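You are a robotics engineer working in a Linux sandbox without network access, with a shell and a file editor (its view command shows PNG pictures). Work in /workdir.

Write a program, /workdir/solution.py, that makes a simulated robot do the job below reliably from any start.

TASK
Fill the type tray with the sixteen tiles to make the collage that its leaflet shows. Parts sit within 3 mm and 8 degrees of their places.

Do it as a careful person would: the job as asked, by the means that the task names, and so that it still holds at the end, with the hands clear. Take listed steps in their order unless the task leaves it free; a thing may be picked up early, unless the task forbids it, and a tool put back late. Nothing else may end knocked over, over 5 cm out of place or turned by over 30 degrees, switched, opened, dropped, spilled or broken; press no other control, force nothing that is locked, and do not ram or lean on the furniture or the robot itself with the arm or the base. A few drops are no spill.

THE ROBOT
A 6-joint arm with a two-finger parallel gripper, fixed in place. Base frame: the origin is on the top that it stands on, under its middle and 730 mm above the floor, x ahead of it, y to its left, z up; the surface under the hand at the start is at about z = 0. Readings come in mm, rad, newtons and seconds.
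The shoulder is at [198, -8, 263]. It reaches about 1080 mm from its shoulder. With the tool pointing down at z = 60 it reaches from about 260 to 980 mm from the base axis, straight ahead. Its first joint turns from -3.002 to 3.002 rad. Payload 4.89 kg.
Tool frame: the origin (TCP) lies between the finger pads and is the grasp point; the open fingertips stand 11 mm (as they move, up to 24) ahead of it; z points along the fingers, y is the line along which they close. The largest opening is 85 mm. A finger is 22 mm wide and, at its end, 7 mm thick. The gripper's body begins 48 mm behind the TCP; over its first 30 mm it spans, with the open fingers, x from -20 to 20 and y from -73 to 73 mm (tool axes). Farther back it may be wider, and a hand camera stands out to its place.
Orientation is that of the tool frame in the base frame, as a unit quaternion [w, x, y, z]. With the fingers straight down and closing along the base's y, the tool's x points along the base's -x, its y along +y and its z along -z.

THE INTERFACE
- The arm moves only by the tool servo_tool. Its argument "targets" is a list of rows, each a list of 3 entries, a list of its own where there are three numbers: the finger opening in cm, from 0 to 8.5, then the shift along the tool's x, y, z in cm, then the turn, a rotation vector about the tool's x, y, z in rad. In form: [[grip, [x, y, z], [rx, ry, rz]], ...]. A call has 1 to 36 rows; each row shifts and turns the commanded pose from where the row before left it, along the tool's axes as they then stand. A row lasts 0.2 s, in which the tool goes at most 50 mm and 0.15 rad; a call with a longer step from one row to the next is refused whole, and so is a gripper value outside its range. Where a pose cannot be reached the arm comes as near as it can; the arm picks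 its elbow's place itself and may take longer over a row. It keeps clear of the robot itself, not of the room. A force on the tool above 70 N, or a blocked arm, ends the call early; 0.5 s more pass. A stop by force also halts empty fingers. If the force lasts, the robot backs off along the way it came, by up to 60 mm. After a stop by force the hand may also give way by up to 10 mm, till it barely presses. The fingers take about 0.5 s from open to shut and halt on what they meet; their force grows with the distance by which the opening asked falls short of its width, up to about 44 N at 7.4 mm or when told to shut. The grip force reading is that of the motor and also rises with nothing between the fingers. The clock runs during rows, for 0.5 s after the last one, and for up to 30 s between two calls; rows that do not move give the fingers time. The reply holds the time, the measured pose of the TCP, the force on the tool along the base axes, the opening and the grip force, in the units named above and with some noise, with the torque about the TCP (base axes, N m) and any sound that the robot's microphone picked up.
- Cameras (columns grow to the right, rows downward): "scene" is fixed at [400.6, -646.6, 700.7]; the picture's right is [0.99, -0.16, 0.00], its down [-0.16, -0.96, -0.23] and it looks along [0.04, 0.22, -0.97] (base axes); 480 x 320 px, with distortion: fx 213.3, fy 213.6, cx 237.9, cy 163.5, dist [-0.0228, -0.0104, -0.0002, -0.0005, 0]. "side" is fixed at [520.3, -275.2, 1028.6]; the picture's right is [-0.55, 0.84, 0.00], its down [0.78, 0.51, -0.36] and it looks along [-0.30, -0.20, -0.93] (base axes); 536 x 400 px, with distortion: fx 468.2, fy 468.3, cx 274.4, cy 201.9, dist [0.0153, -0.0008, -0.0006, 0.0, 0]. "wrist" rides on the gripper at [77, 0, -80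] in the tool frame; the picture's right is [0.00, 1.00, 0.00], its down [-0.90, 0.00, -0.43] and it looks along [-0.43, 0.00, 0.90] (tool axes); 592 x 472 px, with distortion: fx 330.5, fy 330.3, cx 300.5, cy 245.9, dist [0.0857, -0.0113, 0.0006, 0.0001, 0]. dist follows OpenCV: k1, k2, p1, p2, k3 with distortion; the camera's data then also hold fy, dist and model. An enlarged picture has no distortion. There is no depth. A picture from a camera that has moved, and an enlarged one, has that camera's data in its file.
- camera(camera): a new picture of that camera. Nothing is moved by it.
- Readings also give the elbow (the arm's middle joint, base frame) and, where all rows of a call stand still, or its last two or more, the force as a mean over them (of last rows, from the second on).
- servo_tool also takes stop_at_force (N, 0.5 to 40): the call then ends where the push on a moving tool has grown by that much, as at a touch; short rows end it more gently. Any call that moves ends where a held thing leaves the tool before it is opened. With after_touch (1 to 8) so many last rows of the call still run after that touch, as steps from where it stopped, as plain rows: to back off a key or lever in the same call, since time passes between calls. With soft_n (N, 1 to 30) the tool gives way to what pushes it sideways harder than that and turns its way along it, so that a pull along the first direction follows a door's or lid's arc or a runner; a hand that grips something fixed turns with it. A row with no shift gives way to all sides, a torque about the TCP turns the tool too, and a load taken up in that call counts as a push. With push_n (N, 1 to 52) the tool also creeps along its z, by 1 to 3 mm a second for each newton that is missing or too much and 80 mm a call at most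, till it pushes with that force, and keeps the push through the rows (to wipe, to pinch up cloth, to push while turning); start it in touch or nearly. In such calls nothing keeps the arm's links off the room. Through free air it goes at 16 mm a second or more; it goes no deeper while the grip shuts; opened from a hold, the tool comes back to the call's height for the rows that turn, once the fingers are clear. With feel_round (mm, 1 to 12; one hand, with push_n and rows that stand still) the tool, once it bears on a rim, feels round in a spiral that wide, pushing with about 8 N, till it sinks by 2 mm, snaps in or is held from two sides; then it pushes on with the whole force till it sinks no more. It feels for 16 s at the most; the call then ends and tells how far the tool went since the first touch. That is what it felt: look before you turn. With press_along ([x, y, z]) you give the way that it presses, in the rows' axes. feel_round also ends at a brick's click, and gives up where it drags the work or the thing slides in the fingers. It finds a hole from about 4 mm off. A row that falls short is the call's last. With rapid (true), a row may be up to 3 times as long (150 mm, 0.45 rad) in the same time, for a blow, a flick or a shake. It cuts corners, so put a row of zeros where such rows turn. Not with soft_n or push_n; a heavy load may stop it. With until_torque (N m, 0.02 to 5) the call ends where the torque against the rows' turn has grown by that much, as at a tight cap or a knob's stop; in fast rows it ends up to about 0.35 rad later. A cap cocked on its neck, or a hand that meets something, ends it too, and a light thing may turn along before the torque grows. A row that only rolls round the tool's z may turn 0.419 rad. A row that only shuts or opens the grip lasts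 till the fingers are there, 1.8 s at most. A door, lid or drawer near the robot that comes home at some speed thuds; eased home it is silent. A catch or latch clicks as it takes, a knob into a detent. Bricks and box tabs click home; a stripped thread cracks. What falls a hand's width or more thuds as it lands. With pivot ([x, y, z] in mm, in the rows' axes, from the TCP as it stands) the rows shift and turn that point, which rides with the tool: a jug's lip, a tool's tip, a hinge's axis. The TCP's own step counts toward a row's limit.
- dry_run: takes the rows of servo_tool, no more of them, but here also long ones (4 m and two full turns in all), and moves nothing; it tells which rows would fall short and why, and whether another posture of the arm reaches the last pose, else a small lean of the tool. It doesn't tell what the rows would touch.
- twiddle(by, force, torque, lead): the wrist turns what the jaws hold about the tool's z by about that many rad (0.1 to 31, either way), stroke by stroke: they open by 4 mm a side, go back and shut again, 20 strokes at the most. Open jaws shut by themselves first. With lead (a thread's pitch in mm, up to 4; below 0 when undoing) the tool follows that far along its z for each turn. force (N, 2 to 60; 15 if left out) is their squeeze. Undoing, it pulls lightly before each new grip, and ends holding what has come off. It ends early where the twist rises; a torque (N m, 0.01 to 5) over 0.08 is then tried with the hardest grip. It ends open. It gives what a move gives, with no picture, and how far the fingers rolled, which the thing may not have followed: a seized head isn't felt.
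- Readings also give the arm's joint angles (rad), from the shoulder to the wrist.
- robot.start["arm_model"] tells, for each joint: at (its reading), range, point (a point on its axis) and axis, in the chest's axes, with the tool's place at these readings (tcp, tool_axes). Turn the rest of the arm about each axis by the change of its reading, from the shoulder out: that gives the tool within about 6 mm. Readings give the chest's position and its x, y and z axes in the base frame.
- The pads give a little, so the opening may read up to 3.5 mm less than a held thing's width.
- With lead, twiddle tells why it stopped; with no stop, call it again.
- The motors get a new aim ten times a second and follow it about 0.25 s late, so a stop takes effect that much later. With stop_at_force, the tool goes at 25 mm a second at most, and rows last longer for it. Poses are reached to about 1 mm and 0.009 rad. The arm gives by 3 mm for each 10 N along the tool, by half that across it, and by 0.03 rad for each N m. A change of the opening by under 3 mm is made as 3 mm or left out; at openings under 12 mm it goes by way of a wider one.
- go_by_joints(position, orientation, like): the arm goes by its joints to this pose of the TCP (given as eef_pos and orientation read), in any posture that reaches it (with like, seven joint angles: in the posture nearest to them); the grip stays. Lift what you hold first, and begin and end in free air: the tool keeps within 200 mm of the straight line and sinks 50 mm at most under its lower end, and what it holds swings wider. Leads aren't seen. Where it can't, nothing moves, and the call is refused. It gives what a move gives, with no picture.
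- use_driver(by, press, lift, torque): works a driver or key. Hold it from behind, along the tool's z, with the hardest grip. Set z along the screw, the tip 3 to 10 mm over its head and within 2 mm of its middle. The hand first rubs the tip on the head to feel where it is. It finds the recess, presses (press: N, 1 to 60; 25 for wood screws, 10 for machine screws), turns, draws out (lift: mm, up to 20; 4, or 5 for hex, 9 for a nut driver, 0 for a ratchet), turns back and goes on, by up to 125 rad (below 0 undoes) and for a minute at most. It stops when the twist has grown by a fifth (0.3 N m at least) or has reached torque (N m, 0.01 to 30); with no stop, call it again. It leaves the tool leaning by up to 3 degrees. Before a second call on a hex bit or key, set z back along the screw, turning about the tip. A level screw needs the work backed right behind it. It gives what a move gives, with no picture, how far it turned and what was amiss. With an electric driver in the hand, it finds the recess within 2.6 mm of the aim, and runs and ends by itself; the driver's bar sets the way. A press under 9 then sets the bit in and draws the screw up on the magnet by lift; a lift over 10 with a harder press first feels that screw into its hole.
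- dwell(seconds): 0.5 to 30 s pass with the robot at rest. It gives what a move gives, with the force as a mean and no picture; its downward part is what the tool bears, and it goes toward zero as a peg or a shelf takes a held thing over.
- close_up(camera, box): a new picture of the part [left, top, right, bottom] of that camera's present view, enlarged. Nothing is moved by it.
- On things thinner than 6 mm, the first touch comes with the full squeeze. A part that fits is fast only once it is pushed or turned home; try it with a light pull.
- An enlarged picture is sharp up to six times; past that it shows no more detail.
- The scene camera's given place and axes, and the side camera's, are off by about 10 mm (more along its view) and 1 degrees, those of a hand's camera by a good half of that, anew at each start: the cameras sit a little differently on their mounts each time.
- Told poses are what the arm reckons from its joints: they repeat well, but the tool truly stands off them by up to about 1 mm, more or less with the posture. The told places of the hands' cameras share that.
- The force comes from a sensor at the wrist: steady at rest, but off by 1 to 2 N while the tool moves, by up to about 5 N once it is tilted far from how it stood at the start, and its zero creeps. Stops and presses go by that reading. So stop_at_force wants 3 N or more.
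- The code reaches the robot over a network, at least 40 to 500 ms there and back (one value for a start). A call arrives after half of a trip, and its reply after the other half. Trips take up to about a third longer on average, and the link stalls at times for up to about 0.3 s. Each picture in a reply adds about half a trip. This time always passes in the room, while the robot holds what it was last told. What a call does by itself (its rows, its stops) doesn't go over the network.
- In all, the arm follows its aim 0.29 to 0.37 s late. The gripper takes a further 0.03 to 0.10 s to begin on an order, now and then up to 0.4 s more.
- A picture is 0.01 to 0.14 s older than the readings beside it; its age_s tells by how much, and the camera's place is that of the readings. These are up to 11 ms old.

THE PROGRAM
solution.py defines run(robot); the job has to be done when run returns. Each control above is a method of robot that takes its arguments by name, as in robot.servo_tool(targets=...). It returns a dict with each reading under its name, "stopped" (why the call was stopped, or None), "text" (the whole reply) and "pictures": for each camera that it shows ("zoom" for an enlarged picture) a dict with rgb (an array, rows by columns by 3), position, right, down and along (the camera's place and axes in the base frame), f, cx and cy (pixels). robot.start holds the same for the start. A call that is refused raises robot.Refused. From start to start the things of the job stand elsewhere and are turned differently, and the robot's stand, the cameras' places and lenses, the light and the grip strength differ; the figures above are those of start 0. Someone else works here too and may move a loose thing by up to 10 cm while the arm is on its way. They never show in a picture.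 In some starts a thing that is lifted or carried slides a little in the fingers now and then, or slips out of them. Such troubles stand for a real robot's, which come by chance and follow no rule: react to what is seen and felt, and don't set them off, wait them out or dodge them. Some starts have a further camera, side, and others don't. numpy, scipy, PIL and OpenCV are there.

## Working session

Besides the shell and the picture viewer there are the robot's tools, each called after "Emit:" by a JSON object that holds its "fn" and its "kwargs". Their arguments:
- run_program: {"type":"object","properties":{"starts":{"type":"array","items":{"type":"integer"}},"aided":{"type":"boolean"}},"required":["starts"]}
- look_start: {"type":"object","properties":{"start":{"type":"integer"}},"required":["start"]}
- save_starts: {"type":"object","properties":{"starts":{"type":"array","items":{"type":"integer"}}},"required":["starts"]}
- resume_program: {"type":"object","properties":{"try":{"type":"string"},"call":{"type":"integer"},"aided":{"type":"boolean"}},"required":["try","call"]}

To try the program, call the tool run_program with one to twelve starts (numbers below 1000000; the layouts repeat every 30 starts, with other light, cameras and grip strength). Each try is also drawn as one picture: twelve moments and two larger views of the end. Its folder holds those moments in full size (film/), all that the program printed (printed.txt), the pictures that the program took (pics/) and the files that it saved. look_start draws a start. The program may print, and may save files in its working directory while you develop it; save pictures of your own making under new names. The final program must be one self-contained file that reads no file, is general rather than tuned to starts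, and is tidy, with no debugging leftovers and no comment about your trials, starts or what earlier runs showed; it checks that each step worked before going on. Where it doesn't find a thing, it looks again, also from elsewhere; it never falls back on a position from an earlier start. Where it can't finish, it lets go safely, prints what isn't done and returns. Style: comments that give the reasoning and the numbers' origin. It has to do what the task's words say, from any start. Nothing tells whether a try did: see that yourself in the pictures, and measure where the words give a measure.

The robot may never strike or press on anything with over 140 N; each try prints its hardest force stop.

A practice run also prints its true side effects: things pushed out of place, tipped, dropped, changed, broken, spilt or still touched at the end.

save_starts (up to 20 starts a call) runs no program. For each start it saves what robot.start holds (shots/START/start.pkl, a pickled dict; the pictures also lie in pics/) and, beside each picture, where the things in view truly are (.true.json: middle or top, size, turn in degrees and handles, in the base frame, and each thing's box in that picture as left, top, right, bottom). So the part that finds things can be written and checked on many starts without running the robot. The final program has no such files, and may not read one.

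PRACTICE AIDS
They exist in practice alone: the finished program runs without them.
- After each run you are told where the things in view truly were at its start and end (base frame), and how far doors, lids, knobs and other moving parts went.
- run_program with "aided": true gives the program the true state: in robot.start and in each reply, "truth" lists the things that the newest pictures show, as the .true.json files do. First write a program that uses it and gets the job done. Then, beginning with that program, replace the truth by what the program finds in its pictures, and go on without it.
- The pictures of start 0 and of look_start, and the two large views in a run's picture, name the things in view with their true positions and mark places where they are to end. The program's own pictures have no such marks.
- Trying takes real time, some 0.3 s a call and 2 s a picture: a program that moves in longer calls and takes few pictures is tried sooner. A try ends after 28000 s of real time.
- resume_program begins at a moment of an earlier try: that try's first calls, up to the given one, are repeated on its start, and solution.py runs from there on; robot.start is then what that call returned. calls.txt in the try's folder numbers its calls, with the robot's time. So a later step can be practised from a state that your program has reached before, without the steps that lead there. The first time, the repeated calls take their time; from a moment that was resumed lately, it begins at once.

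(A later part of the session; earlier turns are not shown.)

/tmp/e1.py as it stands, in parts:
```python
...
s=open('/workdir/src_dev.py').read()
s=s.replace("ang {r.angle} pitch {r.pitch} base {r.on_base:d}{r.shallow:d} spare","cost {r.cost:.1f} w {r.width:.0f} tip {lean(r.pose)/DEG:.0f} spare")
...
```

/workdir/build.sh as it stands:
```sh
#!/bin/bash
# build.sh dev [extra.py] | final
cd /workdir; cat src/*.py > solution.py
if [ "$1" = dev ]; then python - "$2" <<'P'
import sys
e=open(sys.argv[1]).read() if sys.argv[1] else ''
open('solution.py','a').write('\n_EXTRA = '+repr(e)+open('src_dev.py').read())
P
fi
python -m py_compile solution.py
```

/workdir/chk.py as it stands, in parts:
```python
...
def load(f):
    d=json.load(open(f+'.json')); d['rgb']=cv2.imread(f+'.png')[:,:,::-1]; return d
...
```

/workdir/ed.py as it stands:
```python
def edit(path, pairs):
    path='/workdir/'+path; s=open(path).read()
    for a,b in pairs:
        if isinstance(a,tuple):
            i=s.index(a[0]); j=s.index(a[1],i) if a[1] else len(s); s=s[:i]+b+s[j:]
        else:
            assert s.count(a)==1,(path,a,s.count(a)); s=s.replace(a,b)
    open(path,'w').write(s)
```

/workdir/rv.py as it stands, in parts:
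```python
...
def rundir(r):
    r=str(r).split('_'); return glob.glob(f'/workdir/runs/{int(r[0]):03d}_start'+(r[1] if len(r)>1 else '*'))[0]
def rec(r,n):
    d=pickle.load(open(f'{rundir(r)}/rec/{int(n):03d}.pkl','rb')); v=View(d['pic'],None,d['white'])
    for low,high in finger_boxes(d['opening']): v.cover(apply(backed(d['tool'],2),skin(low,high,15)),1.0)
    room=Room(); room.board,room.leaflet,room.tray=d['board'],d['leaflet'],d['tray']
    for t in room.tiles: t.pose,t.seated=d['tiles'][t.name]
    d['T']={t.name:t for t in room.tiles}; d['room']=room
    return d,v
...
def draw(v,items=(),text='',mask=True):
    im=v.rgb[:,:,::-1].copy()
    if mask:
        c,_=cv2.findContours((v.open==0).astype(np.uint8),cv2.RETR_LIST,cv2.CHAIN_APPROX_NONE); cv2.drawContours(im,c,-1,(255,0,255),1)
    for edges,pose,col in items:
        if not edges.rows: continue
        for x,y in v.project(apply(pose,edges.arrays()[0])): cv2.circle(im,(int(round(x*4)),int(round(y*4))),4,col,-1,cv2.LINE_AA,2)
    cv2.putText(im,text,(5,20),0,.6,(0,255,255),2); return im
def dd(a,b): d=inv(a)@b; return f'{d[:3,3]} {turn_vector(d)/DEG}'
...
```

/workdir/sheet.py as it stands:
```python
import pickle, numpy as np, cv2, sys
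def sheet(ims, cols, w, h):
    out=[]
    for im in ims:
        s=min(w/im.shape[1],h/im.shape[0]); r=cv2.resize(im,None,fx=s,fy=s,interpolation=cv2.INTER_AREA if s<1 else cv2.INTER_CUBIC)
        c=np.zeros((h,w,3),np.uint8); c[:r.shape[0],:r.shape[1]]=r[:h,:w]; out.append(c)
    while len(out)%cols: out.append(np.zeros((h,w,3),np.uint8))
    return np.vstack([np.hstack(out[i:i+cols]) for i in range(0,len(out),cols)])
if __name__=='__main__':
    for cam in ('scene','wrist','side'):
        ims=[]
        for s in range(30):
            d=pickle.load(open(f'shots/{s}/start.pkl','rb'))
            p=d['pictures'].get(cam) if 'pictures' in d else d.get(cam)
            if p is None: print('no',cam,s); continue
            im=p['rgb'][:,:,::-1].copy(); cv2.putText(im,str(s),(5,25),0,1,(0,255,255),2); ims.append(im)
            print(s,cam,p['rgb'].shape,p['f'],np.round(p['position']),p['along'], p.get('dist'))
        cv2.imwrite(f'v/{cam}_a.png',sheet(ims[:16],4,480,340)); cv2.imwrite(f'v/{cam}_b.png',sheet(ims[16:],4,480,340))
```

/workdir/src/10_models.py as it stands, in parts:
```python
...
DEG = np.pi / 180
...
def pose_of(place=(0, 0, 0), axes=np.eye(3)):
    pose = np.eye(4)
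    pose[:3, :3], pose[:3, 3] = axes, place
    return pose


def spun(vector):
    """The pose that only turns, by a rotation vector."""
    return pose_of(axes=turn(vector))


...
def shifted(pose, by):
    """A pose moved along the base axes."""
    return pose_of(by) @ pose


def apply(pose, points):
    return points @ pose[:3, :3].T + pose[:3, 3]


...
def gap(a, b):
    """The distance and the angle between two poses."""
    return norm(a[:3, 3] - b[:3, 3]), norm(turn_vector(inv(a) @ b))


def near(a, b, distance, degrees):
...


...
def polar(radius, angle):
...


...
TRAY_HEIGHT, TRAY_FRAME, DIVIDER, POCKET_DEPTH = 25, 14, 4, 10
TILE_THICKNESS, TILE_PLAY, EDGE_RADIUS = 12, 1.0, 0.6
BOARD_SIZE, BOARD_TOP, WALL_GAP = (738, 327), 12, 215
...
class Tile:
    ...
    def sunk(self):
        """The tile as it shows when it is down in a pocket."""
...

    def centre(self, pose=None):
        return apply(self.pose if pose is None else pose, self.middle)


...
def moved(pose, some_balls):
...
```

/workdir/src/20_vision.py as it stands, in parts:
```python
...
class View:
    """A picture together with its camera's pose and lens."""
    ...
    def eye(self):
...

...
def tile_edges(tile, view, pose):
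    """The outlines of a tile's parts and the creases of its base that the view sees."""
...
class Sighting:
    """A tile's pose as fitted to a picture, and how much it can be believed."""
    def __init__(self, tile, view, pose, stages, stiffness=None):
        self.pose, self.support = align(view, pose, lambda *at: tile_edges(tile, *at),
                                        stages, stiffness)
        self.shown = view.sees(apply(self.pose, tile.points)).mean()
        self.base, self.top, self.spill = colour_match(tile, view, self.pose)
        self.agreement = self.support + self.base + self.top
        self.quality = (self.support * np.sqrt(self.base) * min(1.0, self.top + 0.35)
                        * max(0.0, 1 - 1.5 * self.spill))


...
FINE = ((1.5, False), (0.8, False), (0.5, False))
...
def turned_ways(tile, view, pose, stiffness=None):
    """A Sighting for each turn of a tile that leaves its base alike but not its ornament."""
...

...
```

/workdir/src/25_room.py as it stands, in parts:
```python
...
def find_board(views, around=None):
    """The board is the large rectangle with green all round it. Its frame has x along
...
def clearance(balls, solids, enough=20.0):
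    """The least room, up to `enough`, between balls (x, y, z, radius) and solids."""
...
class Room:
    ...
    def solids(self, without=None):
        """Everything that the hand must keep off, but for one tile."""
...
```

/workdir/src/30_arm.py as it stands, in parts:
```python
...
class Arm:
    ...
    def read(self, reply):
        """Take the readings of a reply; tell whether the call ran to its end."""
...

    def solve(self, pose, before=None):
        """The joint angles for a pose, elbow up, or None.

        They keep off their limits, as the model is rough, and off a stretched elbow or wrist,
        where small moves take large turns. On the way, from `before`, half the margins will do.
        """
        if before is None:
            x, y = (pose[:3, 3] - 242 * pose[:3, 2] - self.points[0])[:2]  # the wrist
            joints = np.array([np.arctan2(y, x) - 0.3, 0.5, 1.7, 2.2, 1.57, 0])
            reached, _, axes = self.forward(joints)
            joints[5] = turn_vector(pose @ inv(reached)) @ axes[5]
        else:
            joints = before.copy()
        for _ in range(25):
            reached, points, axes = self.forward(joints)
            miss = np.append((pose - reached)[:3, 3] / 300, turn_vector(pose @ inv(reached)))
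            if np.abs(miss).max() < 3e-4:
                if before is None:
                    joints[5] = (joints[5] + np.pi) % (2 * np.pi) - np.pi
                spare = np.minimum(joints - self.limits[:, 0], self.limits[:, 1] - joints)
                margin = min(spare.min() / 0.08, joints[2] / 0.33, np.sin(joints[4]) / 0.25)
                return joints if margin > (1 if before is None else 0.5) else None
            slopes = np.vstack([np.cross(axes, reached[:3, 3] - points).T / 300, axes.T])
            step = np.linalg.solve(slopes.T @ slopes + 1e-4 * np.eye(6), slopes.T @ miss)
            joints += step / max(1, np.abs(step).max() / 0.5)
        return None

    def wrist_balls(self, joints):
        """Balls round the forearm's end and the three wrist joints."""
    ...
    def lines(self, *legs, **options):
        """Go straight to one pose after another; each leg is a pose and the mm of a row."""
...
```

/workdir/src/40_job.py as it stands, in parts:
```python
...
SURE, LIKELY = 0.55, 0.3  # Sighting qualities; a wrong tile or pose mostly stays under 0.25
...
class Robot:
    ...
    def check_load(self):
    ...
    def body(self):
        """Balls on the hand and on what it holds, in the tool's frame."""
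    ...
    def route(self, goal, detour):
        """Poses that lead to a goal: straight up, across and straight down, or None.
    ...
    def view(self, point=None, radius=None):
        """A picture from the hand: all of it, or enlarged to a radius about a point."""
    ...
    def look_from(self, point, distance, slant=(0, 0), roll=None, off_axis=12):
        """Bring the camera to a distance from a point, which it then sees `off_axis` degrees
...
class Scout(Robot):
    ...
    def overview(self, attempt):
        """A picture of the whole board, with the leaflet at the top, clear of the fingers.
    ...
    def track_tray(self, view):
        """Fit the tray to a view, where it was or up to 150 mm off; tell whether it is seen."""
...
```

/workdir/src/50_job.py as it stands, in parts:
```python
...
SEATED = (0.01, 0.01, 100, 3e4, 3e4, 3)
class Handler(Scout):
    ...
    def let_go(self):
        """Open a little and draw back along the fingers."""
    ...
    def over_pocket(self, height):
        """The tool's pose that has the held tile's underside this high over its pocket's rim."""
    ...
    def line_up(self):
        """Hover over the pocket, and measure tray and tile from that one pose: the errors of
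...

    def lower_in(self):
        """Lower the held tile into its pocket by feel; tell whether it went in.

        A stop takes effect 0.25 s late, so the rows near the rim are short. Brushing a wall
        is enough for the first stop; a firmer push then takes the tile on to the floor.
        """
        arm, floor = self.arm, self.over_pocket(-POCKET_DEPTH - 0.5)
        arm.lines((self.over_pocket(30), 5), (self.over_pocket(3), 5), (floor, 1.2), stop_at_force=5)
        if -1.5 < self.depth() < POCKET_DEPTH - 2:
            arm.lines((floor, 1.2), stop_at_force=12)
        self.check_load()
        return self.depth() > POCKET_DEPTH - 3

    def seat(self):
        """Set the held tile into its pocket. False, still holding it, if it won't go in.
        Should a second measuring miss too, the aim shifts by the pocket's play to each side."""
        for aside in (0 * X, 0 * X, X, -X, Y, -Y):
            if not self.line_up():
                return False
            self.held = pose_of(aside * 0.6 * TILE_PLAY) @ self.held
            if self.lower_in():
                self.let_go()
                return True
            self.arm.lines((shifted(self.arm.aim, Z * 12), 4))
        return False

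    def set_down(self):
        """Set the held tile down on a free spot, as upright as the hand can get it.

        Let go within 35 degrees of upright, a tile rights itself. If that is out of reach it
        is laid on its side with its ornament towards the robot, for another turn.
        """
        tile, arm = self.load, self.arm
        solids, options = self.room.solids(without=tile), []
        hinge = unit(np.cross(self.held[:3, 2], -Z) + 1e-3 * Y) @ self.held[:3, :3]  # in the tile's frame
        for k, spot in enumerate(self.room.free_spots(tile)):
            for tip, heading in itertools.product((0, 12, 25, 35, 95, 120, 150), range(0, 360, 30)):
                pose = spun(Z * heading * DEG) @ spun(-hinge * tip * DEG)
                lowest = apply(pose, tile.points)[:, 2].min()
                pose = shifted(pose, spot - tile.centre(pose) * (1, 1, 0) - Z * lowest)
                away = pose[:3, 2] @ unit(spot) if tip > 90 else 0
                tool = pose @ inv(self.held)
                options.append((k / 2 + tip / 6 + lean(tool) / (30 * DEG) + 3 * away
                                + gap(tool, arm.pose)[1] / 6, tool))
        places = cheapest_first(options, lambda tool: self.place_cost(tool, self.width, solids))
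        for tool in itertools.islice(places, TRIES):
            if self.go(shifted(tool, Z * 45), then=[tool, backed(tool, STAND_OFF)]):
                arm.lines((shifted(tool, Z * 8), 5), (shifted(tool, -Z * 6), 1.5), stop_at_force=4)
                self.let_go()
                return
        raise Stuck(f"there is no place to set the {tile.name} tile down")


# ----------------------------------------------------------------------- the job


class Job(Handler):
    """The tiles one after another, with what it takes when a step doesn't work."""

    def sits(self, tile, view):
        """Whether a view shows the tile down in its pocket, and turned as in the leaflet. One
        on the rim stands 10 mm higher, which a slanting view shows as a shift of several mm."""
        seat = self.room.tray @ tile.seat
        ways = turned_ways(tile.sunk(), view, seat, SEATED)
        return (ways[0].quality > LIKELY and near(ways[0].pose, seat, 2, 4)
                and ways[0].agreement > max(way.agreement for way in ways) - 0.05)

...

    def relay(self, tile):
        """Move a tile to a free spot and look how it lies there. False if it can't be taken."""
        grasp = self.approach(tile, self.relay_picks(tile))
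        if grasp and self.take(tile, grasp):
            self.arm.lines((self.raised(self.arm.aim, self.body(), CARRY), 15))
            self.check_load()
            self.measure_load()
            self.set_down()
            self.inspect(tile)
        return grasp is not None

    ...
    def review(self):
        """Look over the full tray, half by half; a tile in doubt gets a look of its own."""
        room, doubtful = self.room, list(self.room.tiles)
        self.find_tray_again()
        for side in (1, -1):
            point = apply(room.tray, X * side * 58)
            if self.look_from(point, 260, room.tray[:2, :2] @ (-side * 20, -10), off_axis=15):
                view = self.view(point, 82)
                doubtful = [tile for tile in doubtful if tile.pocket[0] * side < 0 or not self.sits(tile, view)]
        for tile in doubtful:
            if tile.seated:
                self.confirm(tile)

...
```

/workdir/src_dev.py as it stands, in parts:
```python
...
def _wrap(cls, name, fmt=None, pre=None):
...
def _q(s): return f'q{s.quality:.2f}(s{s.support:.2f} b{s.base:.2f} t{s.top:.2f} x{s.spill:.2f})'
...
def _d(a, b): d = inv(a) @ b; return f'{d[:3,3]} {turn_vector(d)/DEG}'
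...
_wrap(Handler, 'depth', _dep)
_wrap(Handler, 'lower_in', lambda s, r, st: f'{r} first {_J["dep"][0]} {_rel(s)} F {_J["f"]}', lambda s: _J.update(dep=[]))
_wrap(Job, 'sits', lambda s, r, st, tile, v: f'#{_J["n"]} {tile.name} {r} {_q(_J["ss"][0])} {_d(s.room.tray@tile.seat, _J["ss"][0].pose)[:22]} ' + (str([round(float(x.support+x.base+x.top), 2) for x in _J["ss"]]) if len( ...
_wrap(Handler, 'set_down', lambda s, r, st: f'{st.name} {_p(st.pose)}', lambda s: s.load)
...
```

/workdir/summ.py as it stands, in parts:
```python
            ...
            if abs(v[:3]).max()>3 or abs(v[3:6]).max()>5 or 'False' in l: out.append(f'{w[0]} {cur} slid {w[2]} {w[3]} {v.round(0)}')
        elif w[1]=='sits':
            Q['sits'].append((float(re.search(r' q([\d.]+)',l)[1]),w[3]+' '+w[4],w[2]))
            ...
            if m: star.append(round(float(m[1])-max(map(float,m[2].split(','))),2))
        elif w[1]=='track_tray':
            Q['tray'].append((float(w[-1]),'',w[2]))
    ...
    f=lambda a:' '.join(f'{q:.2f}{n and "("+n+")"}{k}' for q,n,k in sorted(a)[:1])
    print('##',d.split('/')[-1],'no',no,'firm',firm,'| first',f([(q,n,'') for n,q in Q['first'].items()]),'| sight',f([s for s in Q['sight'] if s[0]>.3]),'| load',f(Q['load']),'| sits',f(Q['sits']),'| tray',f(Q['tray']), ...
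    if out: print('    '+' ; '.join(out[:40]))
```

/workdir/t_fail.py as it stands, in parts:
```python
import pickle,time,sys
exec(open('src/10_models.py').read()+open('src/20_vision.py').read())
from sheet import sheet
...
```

View /workdir/v/a.png

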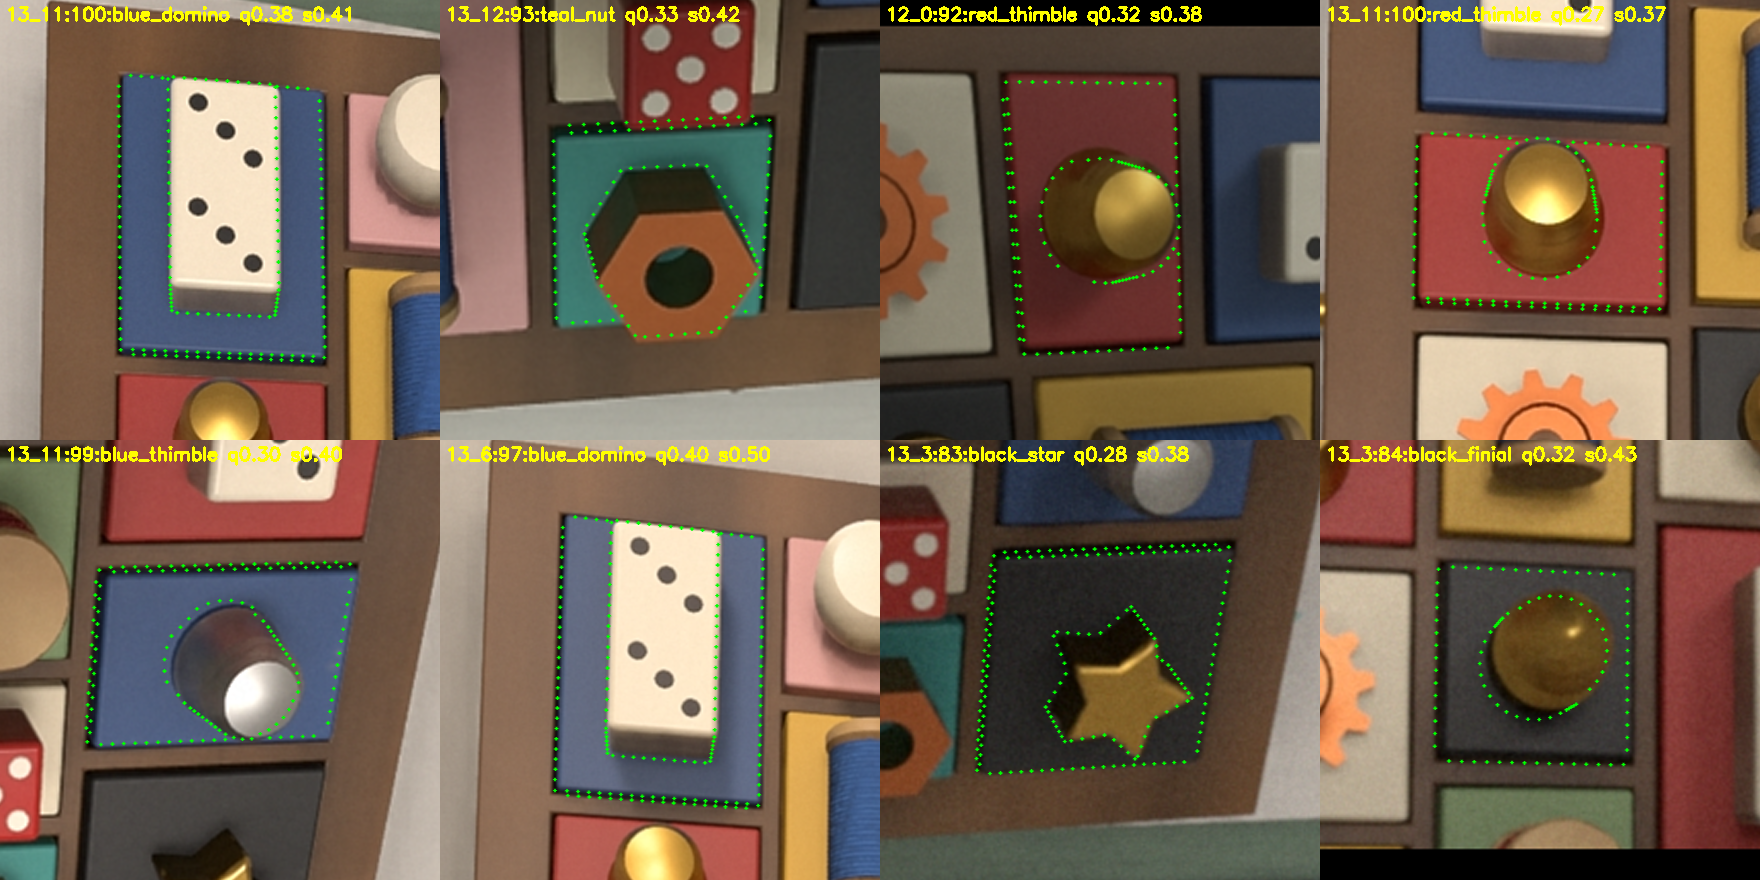

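```bash
cd /workdir && cat > t_load.py <<'EOF'
# t_load.py RUN:n ...: expected pose (red) and the pose that was taken (green)
from rv import *
ims=[]
for a in sys.argv[1:]:
    r,n=a.split(':'); d,v=rec(r,n); t=d['T'][d['load']]; E=d['tool']@d['held']; P=d['tool']@rec(r,int(n)+1)[0]['held']
    s0=Sighting(t,v,P,FINE[2:],[1e4]*3+[1e8]*3); s1=Sighting(t,v,E,FINE[2:],[1e4]*3+[1e8]*3)
    v.rgb=(255*(v.rgb/255.)**.7).astype(np.uint8)
    im=draw(v,[(tile_edges(t,v,P),P,(0,255,0)),(tile_edges(t,v,E),E,(0,0,255))],f'{a} taken {s0.support:.2f} expected {s1.support:.2f}',mask=True); ims.append(im); print(a,dd(E,P))
cv2.imwrite('v/a.png',sheet(ims,3,592,476))
EOF
python t_load.py 13_12:56 13_12:58 13_9:55; grep -h "lower_in True" runs/01[23]*/log.txt | python -c "
import sys,re,numpy as np
R=np.array([[float(x) for x in re.findall(r'-?\d+\.\d*',l.split('first')[1])] for l in sys.stdin])
print(len(R)); print('first',np.percentile(R[:,0],[0,1,5,25,50,75,100])); print('final z',np.percentile(R[:,3],[0,1,5,25,50,75,95,99,100])); print(np.sort(R[:,3])[-8:]); print(R[R[:,3]>1.2])"; grep -A4 "measure_load #55" runs/013_start9/log.txt | cut -c1-150
```

```text
13_12:56 [-0.67  0.19  1.72] [0.34 0.33 0.02]
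13_12:58 [ 3.17 -0.35 -1.66] [-0.97  0.21 -1.11]
13_9:55 [ 5.06 -0.11 -3.24] [0.12 0.13 0.22]
230
first [-0.5   -0.242  0.5    9.3    9.8   10.2   10.9  ]
final z [-1.     -0.8513 -0.5355 -0.24    0.09    0.385   0.9795  1.8456  2.6   ]
[1.16 1.3  1.31 1.57 1.59 1.95 2.09 2.6 ]
[[ 8.4  -0.33  0.06  1.57  0.02  0.06 -0.07 -0.5  -1.7   0.5 ]
 [ 7.9   0.43  0.47  2.09  0.34  0.03  0.13 -0.6   1.7   4.5 ]
 [ 8.7  -0.06  0.19  1.3  -0.16  0.08  0.05 -0.4   0.3  -0.4 ]
 [ 8.4   0.33  0.15  1.59 -0.1  -0.19  0.39 -0.2   0.5  -1.  ]
 [ 3.5   0.64 -0.5   1.95 -0.09 -0.09 -0.44 -3.3   0.5   4.  ]
 [ 8.7  -0.74 -0.02  1.31  0.08  0.39 -0.04  0.6  -1.    0.7 ]
 [ 5.4  -1.18  0.49  2.6  -0.08  0.04 -0.16  3.9   3.2   6.8 ]]
406 measure_load #55 True q0.54(s0.75 b0.52 t0.69 x0.00) best 0.60 d [ 5.06 -0.11 -3.24] [0.12 0.13 0.22]
412 lower_in True first 9.9 [-0.   -0.56  0.08] [ 0.01  0.08 -0.26] F [-0.1  0.7  3.5]
417 sits #56 black finial True q0.49(s0.63 b0.61 t0.65 x0.00) [ 0.45 -0.27  0.  ] [- 
417 fit_in black finial seated=True
== yellow bobbin [440.1 -456.2 12.0 y53.5 t0.0]
```

View /workdir/v/a.png

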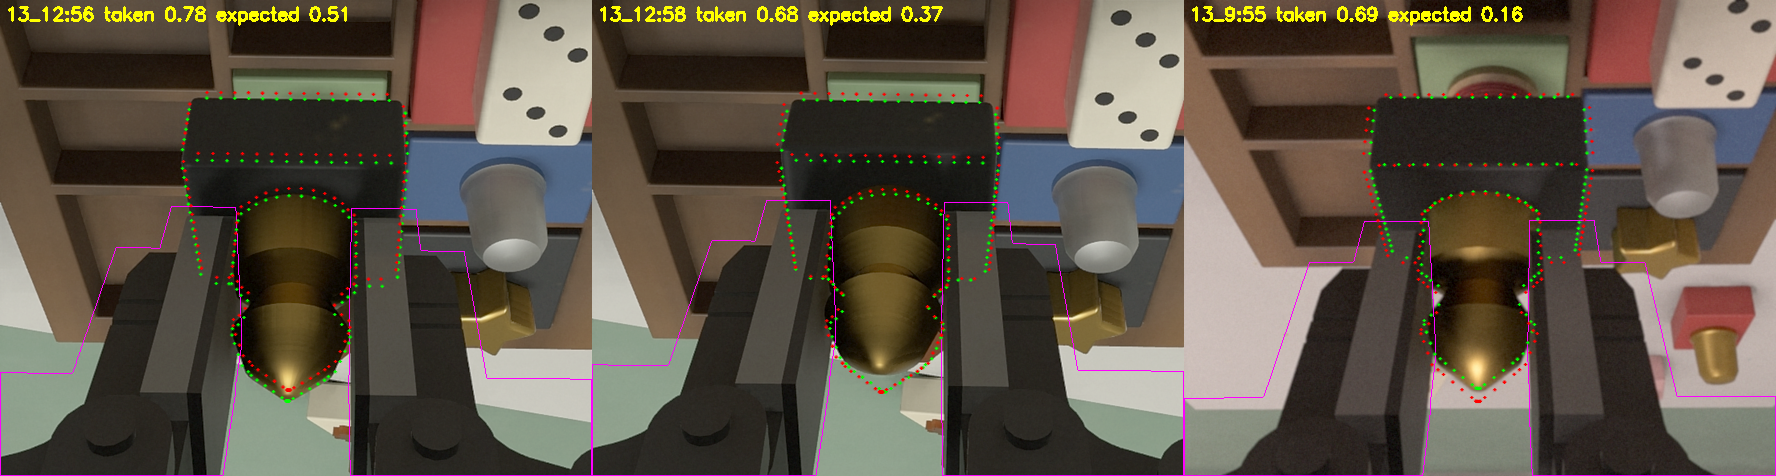

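```bash
cd /workdir && cat > t_sit2.py <<'EOF'
from rv import *
import re
def hung(tile):
    poses=[pose_of(Z*POCKET_DEPTH)]
    for side in (X,Y,-X,-Y):
        width=abs(side@tile.size); pivot=pose_of(side*width/2+Z*POCKET_DEPTH)
        poses.append(pivot@spun(np.cross(Z,side)*np.arcsin(POCKET_DEPTH/width))@inv(pivot))
    return poses
out=[]
for r in sys.argv[2:]:
    for l in open(rundir(r)+'/log.txt'):
        w=l.split()
        if len(w)>4 and w[1]=='sits':
            n=int(w[2][1:]); name=w[3]+' '+w[4]; d,v=rec(r,n); t=d['T'][name].sunk(); seat=d['tray']@t.seat
            ss=[Sighting(t,v,seat@h,FINE,SEATED) for h in [np.eye(4)]+hung(t)]
            out.append((r,n,name,d['who'],np.array([(a.quality,a.support,a.base,a.top,a.agreement,gap(a.pose,seat@h)[0]) for a,h in zip(ss,[np.eye(4)]+hung(t))])))
pickle.dump(out,open(sys.argv[1],'wb'))
EOF
(python t_sit2.py /tmp/s1.pkl 13_12 13_10 13_11 13_3 13_4 12_0 12_1 & python t_sit2.py /tmp/s2.pkl 13_6 13_7 13_8 13_9 12_2 12_5 12_20; wait)
cat > /tmp/sr.py <<'EOF'
import pickle,numpy as np
np.set_printoptions(precision=2,suppress=True,linewidth=190)
O=pickle.load(open('/tmp/s1.pkl','rb'))+pickle.load(open('/tmp/s2.pkl','rb'))
R=sorted(O,key=lambda o:o[4][0,4]-o[4][1:,4].max())
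for r,n,name,who,A in R[:18]:
    k=A[1:,4].argmax()+1; print(round(A[0,4]-A[k,4],2),r,n,name,who,A[0],k,A[k])
print(np.percentile([o[4][0,4]-o[4][1:,4].max() for o in O],[2,5,10,25,50]))
print([(o[1],o[4][:,4]) for o in O if o[0]=='13_12' and 'finial' in o[2]])
EOF
python /tmp/sr.py
```

```text
-0.49 13_12 94 black finial review [0.2  0.3  0.63 0.55 1.48 1.08] 4 [0.31 0.46 0.8  0.71 1.97 0.6 ]
-0.43 13_12 98 black finial confirm [0.42 0.54 0.74 0.63 1.91 0.38] 4 [0.7  0.8  0.76 0.78 2.34 0.46]
-0.37 13_12 96 black finial confirm [0.21 0.35 0.55 0.56 1.46 0.6 ] 4 [0.3  0.36 0.76 0.71 1.83 0.21]
-0.18 12_0 92 red thimble review [0.32 0.38 0.86 0.58 1.81 0.19] 2 [0.52 0.68 0.79 0.52 1.99 0.37]
-0.14 13_11 100 red thimble review [0.27 0.37 0.87 0.45 1.69 0.21] 2 [0.44 0.7  0.77 0.36 1.83 0.59]
-0.13 13_7 85 red thimble review [0.31 0.41 0.83 0.48 1.72 0.23] 2 [0.45 0.69 0.76 0.4  1.85 0.17]
-0.05 12_20 109 red thimble review [0.32 0.43 0.82 0.48 1.72 0.44] 2 [0.41 0.62 0.75 0.4  1.78 0.21]
-0.0 13_11 100 blue domino review [0.38 0.41 0.83 0.82 2.06 0.38] 4 [0.35 0.5  0.77 0.8  2.07 0.31]
0.01 13_3 84 blue domino review [0.5  0.61 0.68 0.82 2.12 0.26] 4 [0.44 0.63 0.65 0.82 2.11 0.55]
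0.01 12_2 109 red thimble review [0.45 0.52 0.89 0.58 1.99 0.32] 2 [0.51 0.64 0.81 0.53 1.98 0.44]
0.03 13_12 93 teal nut review [0.33 0.42 0.79 0.53 1.74 0.34] 2 [0.21 0.34 0.69 0.68 1.71 0.33]
0.04 13_6 97 blue domino review [0.4  0.5  0.63 0.77 1.9  0.81] 4 [0.34 0.52 0.58 0.76 1.86 0.33]
0.04 13_12 94 red thimble review [0.42 0.54 0.87 0.48 1.9  0.19] 2 [0.45 0.68 0.76 0.41 1.86 0.32]
0.06 13_9 87 red thimble review [0.47 0.6  0.87 0.49 1.96 0.32] 2 [0.48 0.69 0.79 0.43 1.91 0.3 ]
0.07 13_11 99 blue thimble review [0.3  0.4  0.71 0.52 1.63 0.13] 4 [0.32 0.54 0.63 0.4  1.57 0.31]
0.07 13_3 84 black finial review [0.32 0.43 0.56 0.7  1.69 0.48] 5 [0.36 0.56 0.5  0.56 1.62 0.73]
0.08 13_12 59 black finial confirm [0.39 0.62 0.41 0.65 1.67 0.22] 4 [0.32 0.53 0.37 0.69 1.6  0.43]
0.08 13_10 87 red thimble review [0.58 0.67 0.9  0.57 2.14 0.41] 2 [0.58 0.75 0.8  0.51 2.06 0.58]
[0.01 0.1  0.18 0.28 0.39]
[(59, array([1.67, 1.13, 1.03, 1.35, 1.6 , 1.21])), (94, array([1.48, 1.5 , 1.11, 1.4 , 1.97, 1.26])), (96, array([1.46, 1.35, 1.14, 1.35, 1.83, 1.39])), (98, array([1.91, 1.59, 1.44, 1.72, 2.34, 1.53]))]
```

```bash
cd /workdir && cat > /tmp/sr.py <<'EOF'
import pickle,numpy as np
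np.set_printoptions(precision=2,suppress=True,linewidth=190)
O=pickle.load(open('/tmp/s1.pkl','rb'))+pickle.load(open('/tmp/s2.pkl','rb'))
for w in (0,.25,.4,.6):
    R=sorted([(round(float((lambda s:s[0]-s[1:].max())(w*A[:,1]+A[:,2]+A[:,3])),2),r,n,name,who[0]) for r,n,name,who,A in O])
    print(w,' | '.join(' '.join(map(str,x)) for x in R[:12]))
EOF
python /tmp/sr.py
```

```text
0 -0.36 13_12 96 black finial c | -0.33 13_12 94 black finial r | -0.17 13_12 98 black finial c | -0.05 13_12 93 teal nut r | -0.03 13_8 104 green reel r | -0.01 13_12 59 black finial c | 0.0 13_10 86 teal nut r | 0.01 13_8 104 teal nut r | 0.02 13_4 89 cream cog r | 0.02 13_6 96 cream cog r | 0.03 12_0 92 blue domino r | 0.03 12_5 97 cream cog r
0.25 -0.37 13_12 94 black finial r | -0.36 13_12 96 black finial c | -0.24 13_12 98 black finial c | -0.03 13_12 93 teal nut r | 0.01 13_12 59 black finial c | 0.01 13_8 104 green reel r | 0.03 13_3 84 blue domino r | 0.05 12_0 92 red thimble r | 0.05 13_6 97 blue domino r | 0.06 13_10 86 teal nut r | 0.06 13_11 100 blue domino r | 0.06 13_7 84 cream cog r
0.4 -0.4 13_12 94 black finial r | -0.36 13_12 96 black finial c | -0.28 13_12 98 black finial c | -0.02 13_12 93 teal nut r | 0.01 12_0 92 red thimble r | 0.02 13_3 84 blue domino r | 0.03 13_12 59 black finial c | 0.03 13_8 104 green reel r | 0.04 13_7 85 red thimble r | 0.05 13_11 100 blue domino r | 0.05 13_11 100 red thimble r | 0.05 13_6 97 blue domino r
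0.6 -0.43 13_12 94 black finial r | -0.37 13_12 96 black finial c | -0.33 13_12 98 black finial c | -0.05 12_0 92 red thimble r | -0.02 13_7 85 red thimble r | -0.01 13_11 100 red thimble r | -0.0 13_12 93 teal nut r | 0.02 13_3 84 blue domino r | 0.03 12_20 109 red thimble r | 0.03 13_11 100 blue domino r | 0.04 13_12 59 black finial c | 0.04 13_6 97 blue domino r
```

```bash
cd /workdir && cat > /tmp/tw.py <<'EOF'
import sys; sys.path.insert(0,'/workdir')
from rv import *
out=[]
for r in '13_12 13_10 13_11 13_3 13_4 12_0 12_1 13_6 13_7 13_8 13_9 12_2 12_5 12_20'.split():
    for l in open(rundir(r)+'/log.txt'):
        w=l.split()
        if len(w)>4 and w[4] in('star','nut') and (w[1]=='sits' or w[1]=='sight' and '(first)' not in l):
            n=int(w[2][1:]); name=w[3]+' '+w[4]; d,v=rec(r,n); t=d['T'][name]
            if w[1]=='sits': ws=turned_ways(t.sunk(),v,d['tray']@t.seat,SEATED)
            elif d['who']=='take': ws=turned_ways(t,v,rec(r,n+1)[0]['T'][name].pose)
            else: continue
            out.append((w[4],d['who'],np.array([(a.support,a.base+a.top) for a in ws])))
for k in('star','nut'):
    for who in('take','confirm','review'):
        for w in(.4,1):
            m=[(lambda s:s[0]-s[1:].max())(A@(w,1)) for a,b,A in out if a==k and b==who]; print(k,who,w,np.sort(m)[[0,1,2,len(m)//2,-1]])
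EOF
python /tmp/tw.py
```

```text
star take 0.4 [0.11 0.11 0.13 0.16 0.19]
star take 1 [0.08 0.13 0.14 0.2  0.26]
star confirm 0.4 [0.05 0.1  0.1  0.13 0.18]
star confirm 1 [0.05 0.09 0.09 0.14 0.24]
star review 0.4 [0.04 0.07 0.07 0.1  0.13]
star review 1 [-0.01  0.08  0.08  0.14  0.19]
nut take 0.4 [0.05 0.07 0.07 0.09 0.12]
nut take 1 [0.07 0.09 0.1  0.17 0.23]
nut confirm 0.4 [0.04 0.07 0.07 0.09 0.15]
nut confirm 1 [0.05 0.1  0.1  0.18 0.26]
nut review 0.4 [0.04 0.04 0.05 0.09 0.22]
nut review 1 [0.04 0.04 0.05 0.17 0.38]
```

```bash
cd /workdir && cat > /tmp/e6.py <<'EOF'
exec(open('/workdir/ed.py').read())
edit('src/10_models.py',[('''    def centre(self, pose=None):''','''    def hung(self):
        """The poses, from its seat, of a tile that has stayed on the rim: all round, or with one side."""
        poses = [pose_of(Z * POCKET_DEPTH)]
        for side in (X, Y, -X, -Y):
            width = abs(side @ self.size)
            pivot = pose_of(side * width / 2 + Z * POCKET_DEPTH)
            poses.append(pivot @ spun(np.cross(Z, side) * np.arcsin(POCKET_DEPTH / width)) @ inv(pivot))
        return poses

    def centre(self, pose=None):''')])
edit('src/20_vision.py',[('''        self.agreement = self.support + self.base + self.top
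''','''        # To compare poses of one tile. Edges count less: a pocket's rim can pass for them.
        self.agreement = 0.4 * self.support + self.base + self.top
''')])
edit('src/50_job.py',[
(('''    def lower_in(self):''','''    def set_down(self):'''),
'''    def lower_in(self):
        """Lower the held tile into its pocket by feel. Returns its depth at the first touch
        and in the end.

        A stop takes effect 0.25 s late, so the rows near the rim are short. Brushing a wall
        is enough for the first stop; a firmer push then takes the tile on to the floor.
        """
        arm, floor = self.arm, self.over_pocket(-POCKET_DEPTH - 0.5)
        arm.lines((self.over_pocket(30), 5), (self.over_pocket(3), 5), (floor, 1.2), stop_at_force=5)
        touch = self.depth()
        if -1.5 < touch < POCKET_DEPTH - 2:
            arm.lines((floor, 1.2), stop_at_force=12)
        self.check_load()
        return touch, self.depth()

    def seat(self):
        """Set the held tile into its pocket. False, still holding it, if it won't go in.
        Should a second measuring miss too, the aim shifts by the pocket's play to each side."""
        for aside in (0 * X, 0 * X, X, -X, Y, -Y):
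            if not self.line_up():
                return False
            self.held = pose_of(aside * 0.6 * TILE_PLAY) @ self.held
            touch, depth = self.lower_in()
            if depth > POCKET_DEPTH - 2.3:  # the held tile's height is measured to 2 mm
                self.let_go()
                return True
            self.arm.lines((shifted(self.arm.aim, Z * (depth + 12)), 4))
            if depth > max(touch + 1.2, 1.5):
                return False  # it gave way by swinging in the fingers, and needs a new grip
        return False

'''),
(('''    def sits(self, tile, view):''','''    def relay(self, tile):'''),
'''    def seating(self, tile, view):
        """How much better a view agrees with the tile sitting as in the leaflet than with any
        way in which it can be turned wrongly or hang on the rim; below 0 if worse."""
        seat, sunk = self.room.tray @ tile.seat, tile.sunk()
        found, *rivals = turned_ways(sunk, view, seat, SEATED)
        if found.quality < LIKELY or not near(found.pose, seat, 2, 4):
            return -PLAIN_LEAD
        rivals += [Sighting(sunk, view, seat @ pose, FINE, SEATED) for pose in tile.hung()]
        return found.agreement - max(rival.agreement for rival in rivals)

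    def confirm(self, tile, from_here=False):
        """Look whether a tile sits: from where the hand is, if asked, and then from further
        sides until the case is plain. From one side a tilt can hide behind the rise it causes."""
        point = apply(self.room.tray @ tile.seat, tile.middle)
        lead = self.seating(tile, self.view(point, tile.radius + 10)) if from_here else 0
        for heading in (-90, 180, 0):
            slant = self.room.tray[:2, :2] @ polar(18, heading * DEG)
            if (-2.5 * PLAIN_LEAD < lead < PLAIN_LEAD and self.look_from(point, 200, slant, off_axis=18)
                    and self.track_tray(self.view())):
                point = apply(self.room.tray @ tile.seat, tile.middle)
                lead += self.seating(tile, self.view(point, tile.radius + 10))
        tile.seated = lead > 0
        if tile.seated:
            tile.pose = self.room.tray @ tile.seat

'''),
('''                doubtful = [tile for tile in doubtful if tile.pocket[0] * side < 0 or not self.sits(tile, view)]
''','''                doubtful = [tile for tile in doubtful
                            if tile.pocket[0] * side < 0 or self.seating(tile, view) < PLAIN_LEAD]
'''),
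('''# ----------------------------------------------------------------------- the job

''','''# ----------------------------------------------------------------------- the job

PLAIN_LEAD = 0.07  # a lead in a Sighting's agreement that is about twice its scatter

'''),
])
s=open('/workdir/src_dev.py').read()
a=s.index("_wrap(Job, 'sits'"); b=s.index('\n',a)
s=s[:a]+"""_wrap(Job, 'seating', lambda s, r, st, tile, v: f'#{_J["n"]} {tile.name} {r>=PLAIN_LEAD} lead {r:.2f} {_q(_J["ss"][0])} {_d(s.room.tray@tile.seat, _J["ss"][0].pose)[:22]}', _clr)
_wrap(Job, 'confirm', lambda s, r, st, tile, **k: '' if tile.seated else f'{tile.name} False')"""+s[b:]
s=s.replace("""f'{r} first {_J["dep"][0]} """,'''f'{r[1]>7.7} first {_J["dep"][0]} ''')
open('/workdir/src_dev.py','w').write(s)
s=open('/workdir/summ.py').read()
a=s.index("        elif w[1]=='sits':"); b=s.index("        elif w[1]=='track_tray'")
s=s[:a]+"""        elif w[1]=='seating':
            Q['sits'].append((float(re.search(r' q([\\d.]+)',l)[1]),w[3]+' '+w[4],w[2])); star.append(float(w[7]))
            if float(w[7])<0.03: out.append(' '.join(w[2:5]+w[6:9]))
"""+s[b:]
s=s.replace("'| ways',min(star,default=None)","'| doubts',sum(x<.07 for x in star)")
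open('/workdir/summ.py','w').write(s)
EOF
python /tmp/e6.py; cat > t_first.py <<'EOF'
# offline: first route from each saved start
from rv import *
for s in (map(int,sys.argv[1:]) if sys.argv[1:] else sorted(int(x) for x in os.listdir('shots'))):
    st=pickle.load(open(f'shots/{s}/start.pkl','rb'))
    class R: start=st
    J=Job(R); room=J.room
    room.board,score=find_board([View(p) for p in st['pictures'].values()])
    room.leaflet = room.board @ pose_of((0, BOARD_SIZE[1] / 2 + 10, -BOARD_TOP))
    log=[]
    def go(goal,then=()):
        for det in (False,True):
            p=J.route(goal,det); log.append(bool(p))
            if p: return True
        return False
    J.go=go; J.view=lambda:0
    try: J.overview(0); ok=True
    except Stuck: ok=False
    S=room.solids(); j=J.arm.solve(J.arm.aim,J.arm.joints)
    print(s,ok,len(log),round(float(score),2),J.arm.pose[:3,3],J.arm.joints,j is not None,round(float(clearance(moved(J.arm.pose,J.body()),S,200))),round(float(clearance(J.arm.wrist_balls(J.arm.joints),S,200))))
EOF
python t_first.py
```

```text
0 True 1 0.67 [ 166.2 -469.3  288.4] [-1.63  0.01  1.98  1.98  1.57 -1.63] True 197 200
1 True 1 0.75 [418.8 120.8 334.1] [-0.04 -0.3   2.11  1.81  1.57 -0.04] True 198 200
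2 True 1 0.63 [ 415.2 -280.8  338.6] [-0.97 -0.11  1.95  1.84  1.57 -0.97] True 195 197
3 True 1 0.69 [ -91.  -770.5  274.4] [-1.94  0.74  0.99  1.73  1.57 -1.94] True 197 200
4 True 1 0.68 [ 394.8 -343.4  289.5] [-1.08  0.    1.98  1.98  1.57 -1.08] True 190 200
5 True 1 0.58 [ 321.2 -381.8  321.1] [-1.26 -0.07  1.96  1.89  1.57 -1.26] True 200 200
6 True 1 0.64 [ 436.3 -299.1  336. ] [-0.95 -0.03  1.89  1.85  1.57 -0.95] True 175 175
7 True 1 0.75 [ 387.1 -320.5  276.9] [-1.07 -0.04  2.05  2.02  1.57 -1.07] True 200 200
8 True 1 0.72 [ 110.1 -538.   269.7] [-1.73  0.17  1.85  2.02  1.57 -1.73] True 200 200
9 True 1 0.68 [ 121.7 -434.   287.9] [-1.74 -0.1   2.08  1.98  1.57 -1.74] True 177 200
10 True 1 0.7 [  77.7 -631.1  281. ] [-1.76  0.36  1.57  1.93  1.57 -1.76] True 200 200
11 True 1 0.75 [ 426.8 -445.2  313.2] [-1.11  0.21  1.68  1.89  1.57 -1.12] True 173 185
12 True 1 0.72 [   2.1 -634.4  263.4] [-1.87  0.39  1.58  1.97  1.57 -1.87] True 200 200
13 False 60 0.64 [ -57.4 -575.2  348.7] [-2.    0.21  1.58  1.8   1.57 -2.  ] False 200 200
14 True 1 0.69 [427.6 -91.8 351.1] [-0.61 -0.31  2.07  1.76  1.57 -0.61] True 189 182
15 True 1 0.57 [ 351.2 -368.   269.2] [-1.19  0.    2.04  2.04  1.57 -1.19] True 192 200
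16 True 1 0.66 [ 384.5 -382.9  331.7] [-1.14  0.02  1.85  1.87  1.57 -1.14] True 200 200
17 False 60 0.7 [ -44.6 -558.4  304.5] [-1.99  0.2   1.72  1.92  1.57 -1.99] False 200 200
18 True 1 0.66 [ 319.4 -441.6  263.1] [-1.3   0.11  1.94  2.05  1.57 -1.31] True 170 200
19 True 1 0.65 [ 299.4 -362.   301.8] [-1.3  -0.13  2.06  1.94  1.57 -1.3 ] True 191 200
20 True 1 0.66 [444.4 -89.2 301.3] [-0.57 -0.23  2.15  1.92  1.57 -0.57] True 152 168
21 True 1 0.54 [ 440.8 -424.8  275.4] [-1.08  0.23  1.76  1.99  1.57 -1.08] True 143 173
22 True 1 0.7 [496.2 -92.9 297.6] [-0.52 -0.09  2.04  1.96  1.57 -0.52] True 113 127
23 True 1 0.6 [ 497.8 -386.5  340.2] [-0.95  0.21  1.61  1.82  1.57 -0.95] True 123 115
24 True 1 0.71 [584.2 -83.2 282.2] [-0.41  0.13  1.86  1.99  1.57 -0.41] True 55 39
25 True 1 0.62 [ 341.6 -513.9  273.4] [-1.3   0.27  1.72  1.98  1.57 -1.3 ] True 200 200
26 True 1 0.7 [ 342.9 -498.4  340. ] [-1.29  0.18  1.64  1.83  1.57 -1.29] True 200 200
27 True 1 0.65 [ 543.7 -116.1  356.9] [-0.51 -0.01  1.81  1.8   1.57 -0.51] True 86 69
28 True 1 0.65 [   1.4 -638.5  312.4] [-1.87  0.36  1.49  1.85  1.57 -1.87] True 200 200
29 True 1 0.68 [ 453.  -286.6  284.8] [-0.91  0.02  1.97  1.99  1.57 -0.91] True 137 159
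```

```bash
cd /workdir && cat > /tmp/e7.py <<'EOF'
exec(open('/workdir/ed.py').read())
edit('src/30_arm.py',[
(('''    def solve(self, pose, before=None):''','''        if before is None:
            x, y'''),'''    def margin(self, joints):
        """Above 1 where the joints keep well off their limits, as the model is rough, and off
        a stretched elbow or wrist, where small moves take large turns."""
        spare = np.minimum(joints - self.limits[:, 0], self.limits[:, 1] - joints)
        return min(spare.min() / 0.08, joints[2] / 0.33, np.sin(joints[4]) / 0.25)

    def solve(self, pose, before=None):
        """The joint angles for a pose, elbow up, or None. On the way, from the angles `before`,
        half the margin will do, and so will any step that leads out of a tighter spot."""
'''),
(('''                if before is None:
                    joints[5] = (joints[5] + np.pi)''','''            slopes = np.vstack([np.cross(axes'''),
'''                if before is None:
                    joints[5] = (joints[5] + np.pi) % (2 * np.pi) - np.pi
                needed = 1 if before is None else min(0.5, self.margin(before) - 0.2)
                return joints if self.margin(joints) > needed else None
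'''),
])
EOF
python /tmp/e7.py; python t_first.py 3 13 17 24; ./build.sh dev
```

```text
3 True 1 0.69 [ -91.  -770.5  274.4] [-1.94  0.74  0.99  1.73  1.57 -1.94] True 197 200
13 True 1 0.64 [ -57.4 -575.2  348.7] [-2.    0.21  1.58  1.8   1.57 -2.  ] True 200 200
17 True 1 0.7 [ -44.6 -558.4  304.5] [-1.99  0.2   1.72  1.92  1.57 -1.99] True 200 200
24 True 1 0.71 [584.2 -83.2 282.2] [-0.41  0.13  1.86  1.99  1.57 -0.41] True 55 39
```

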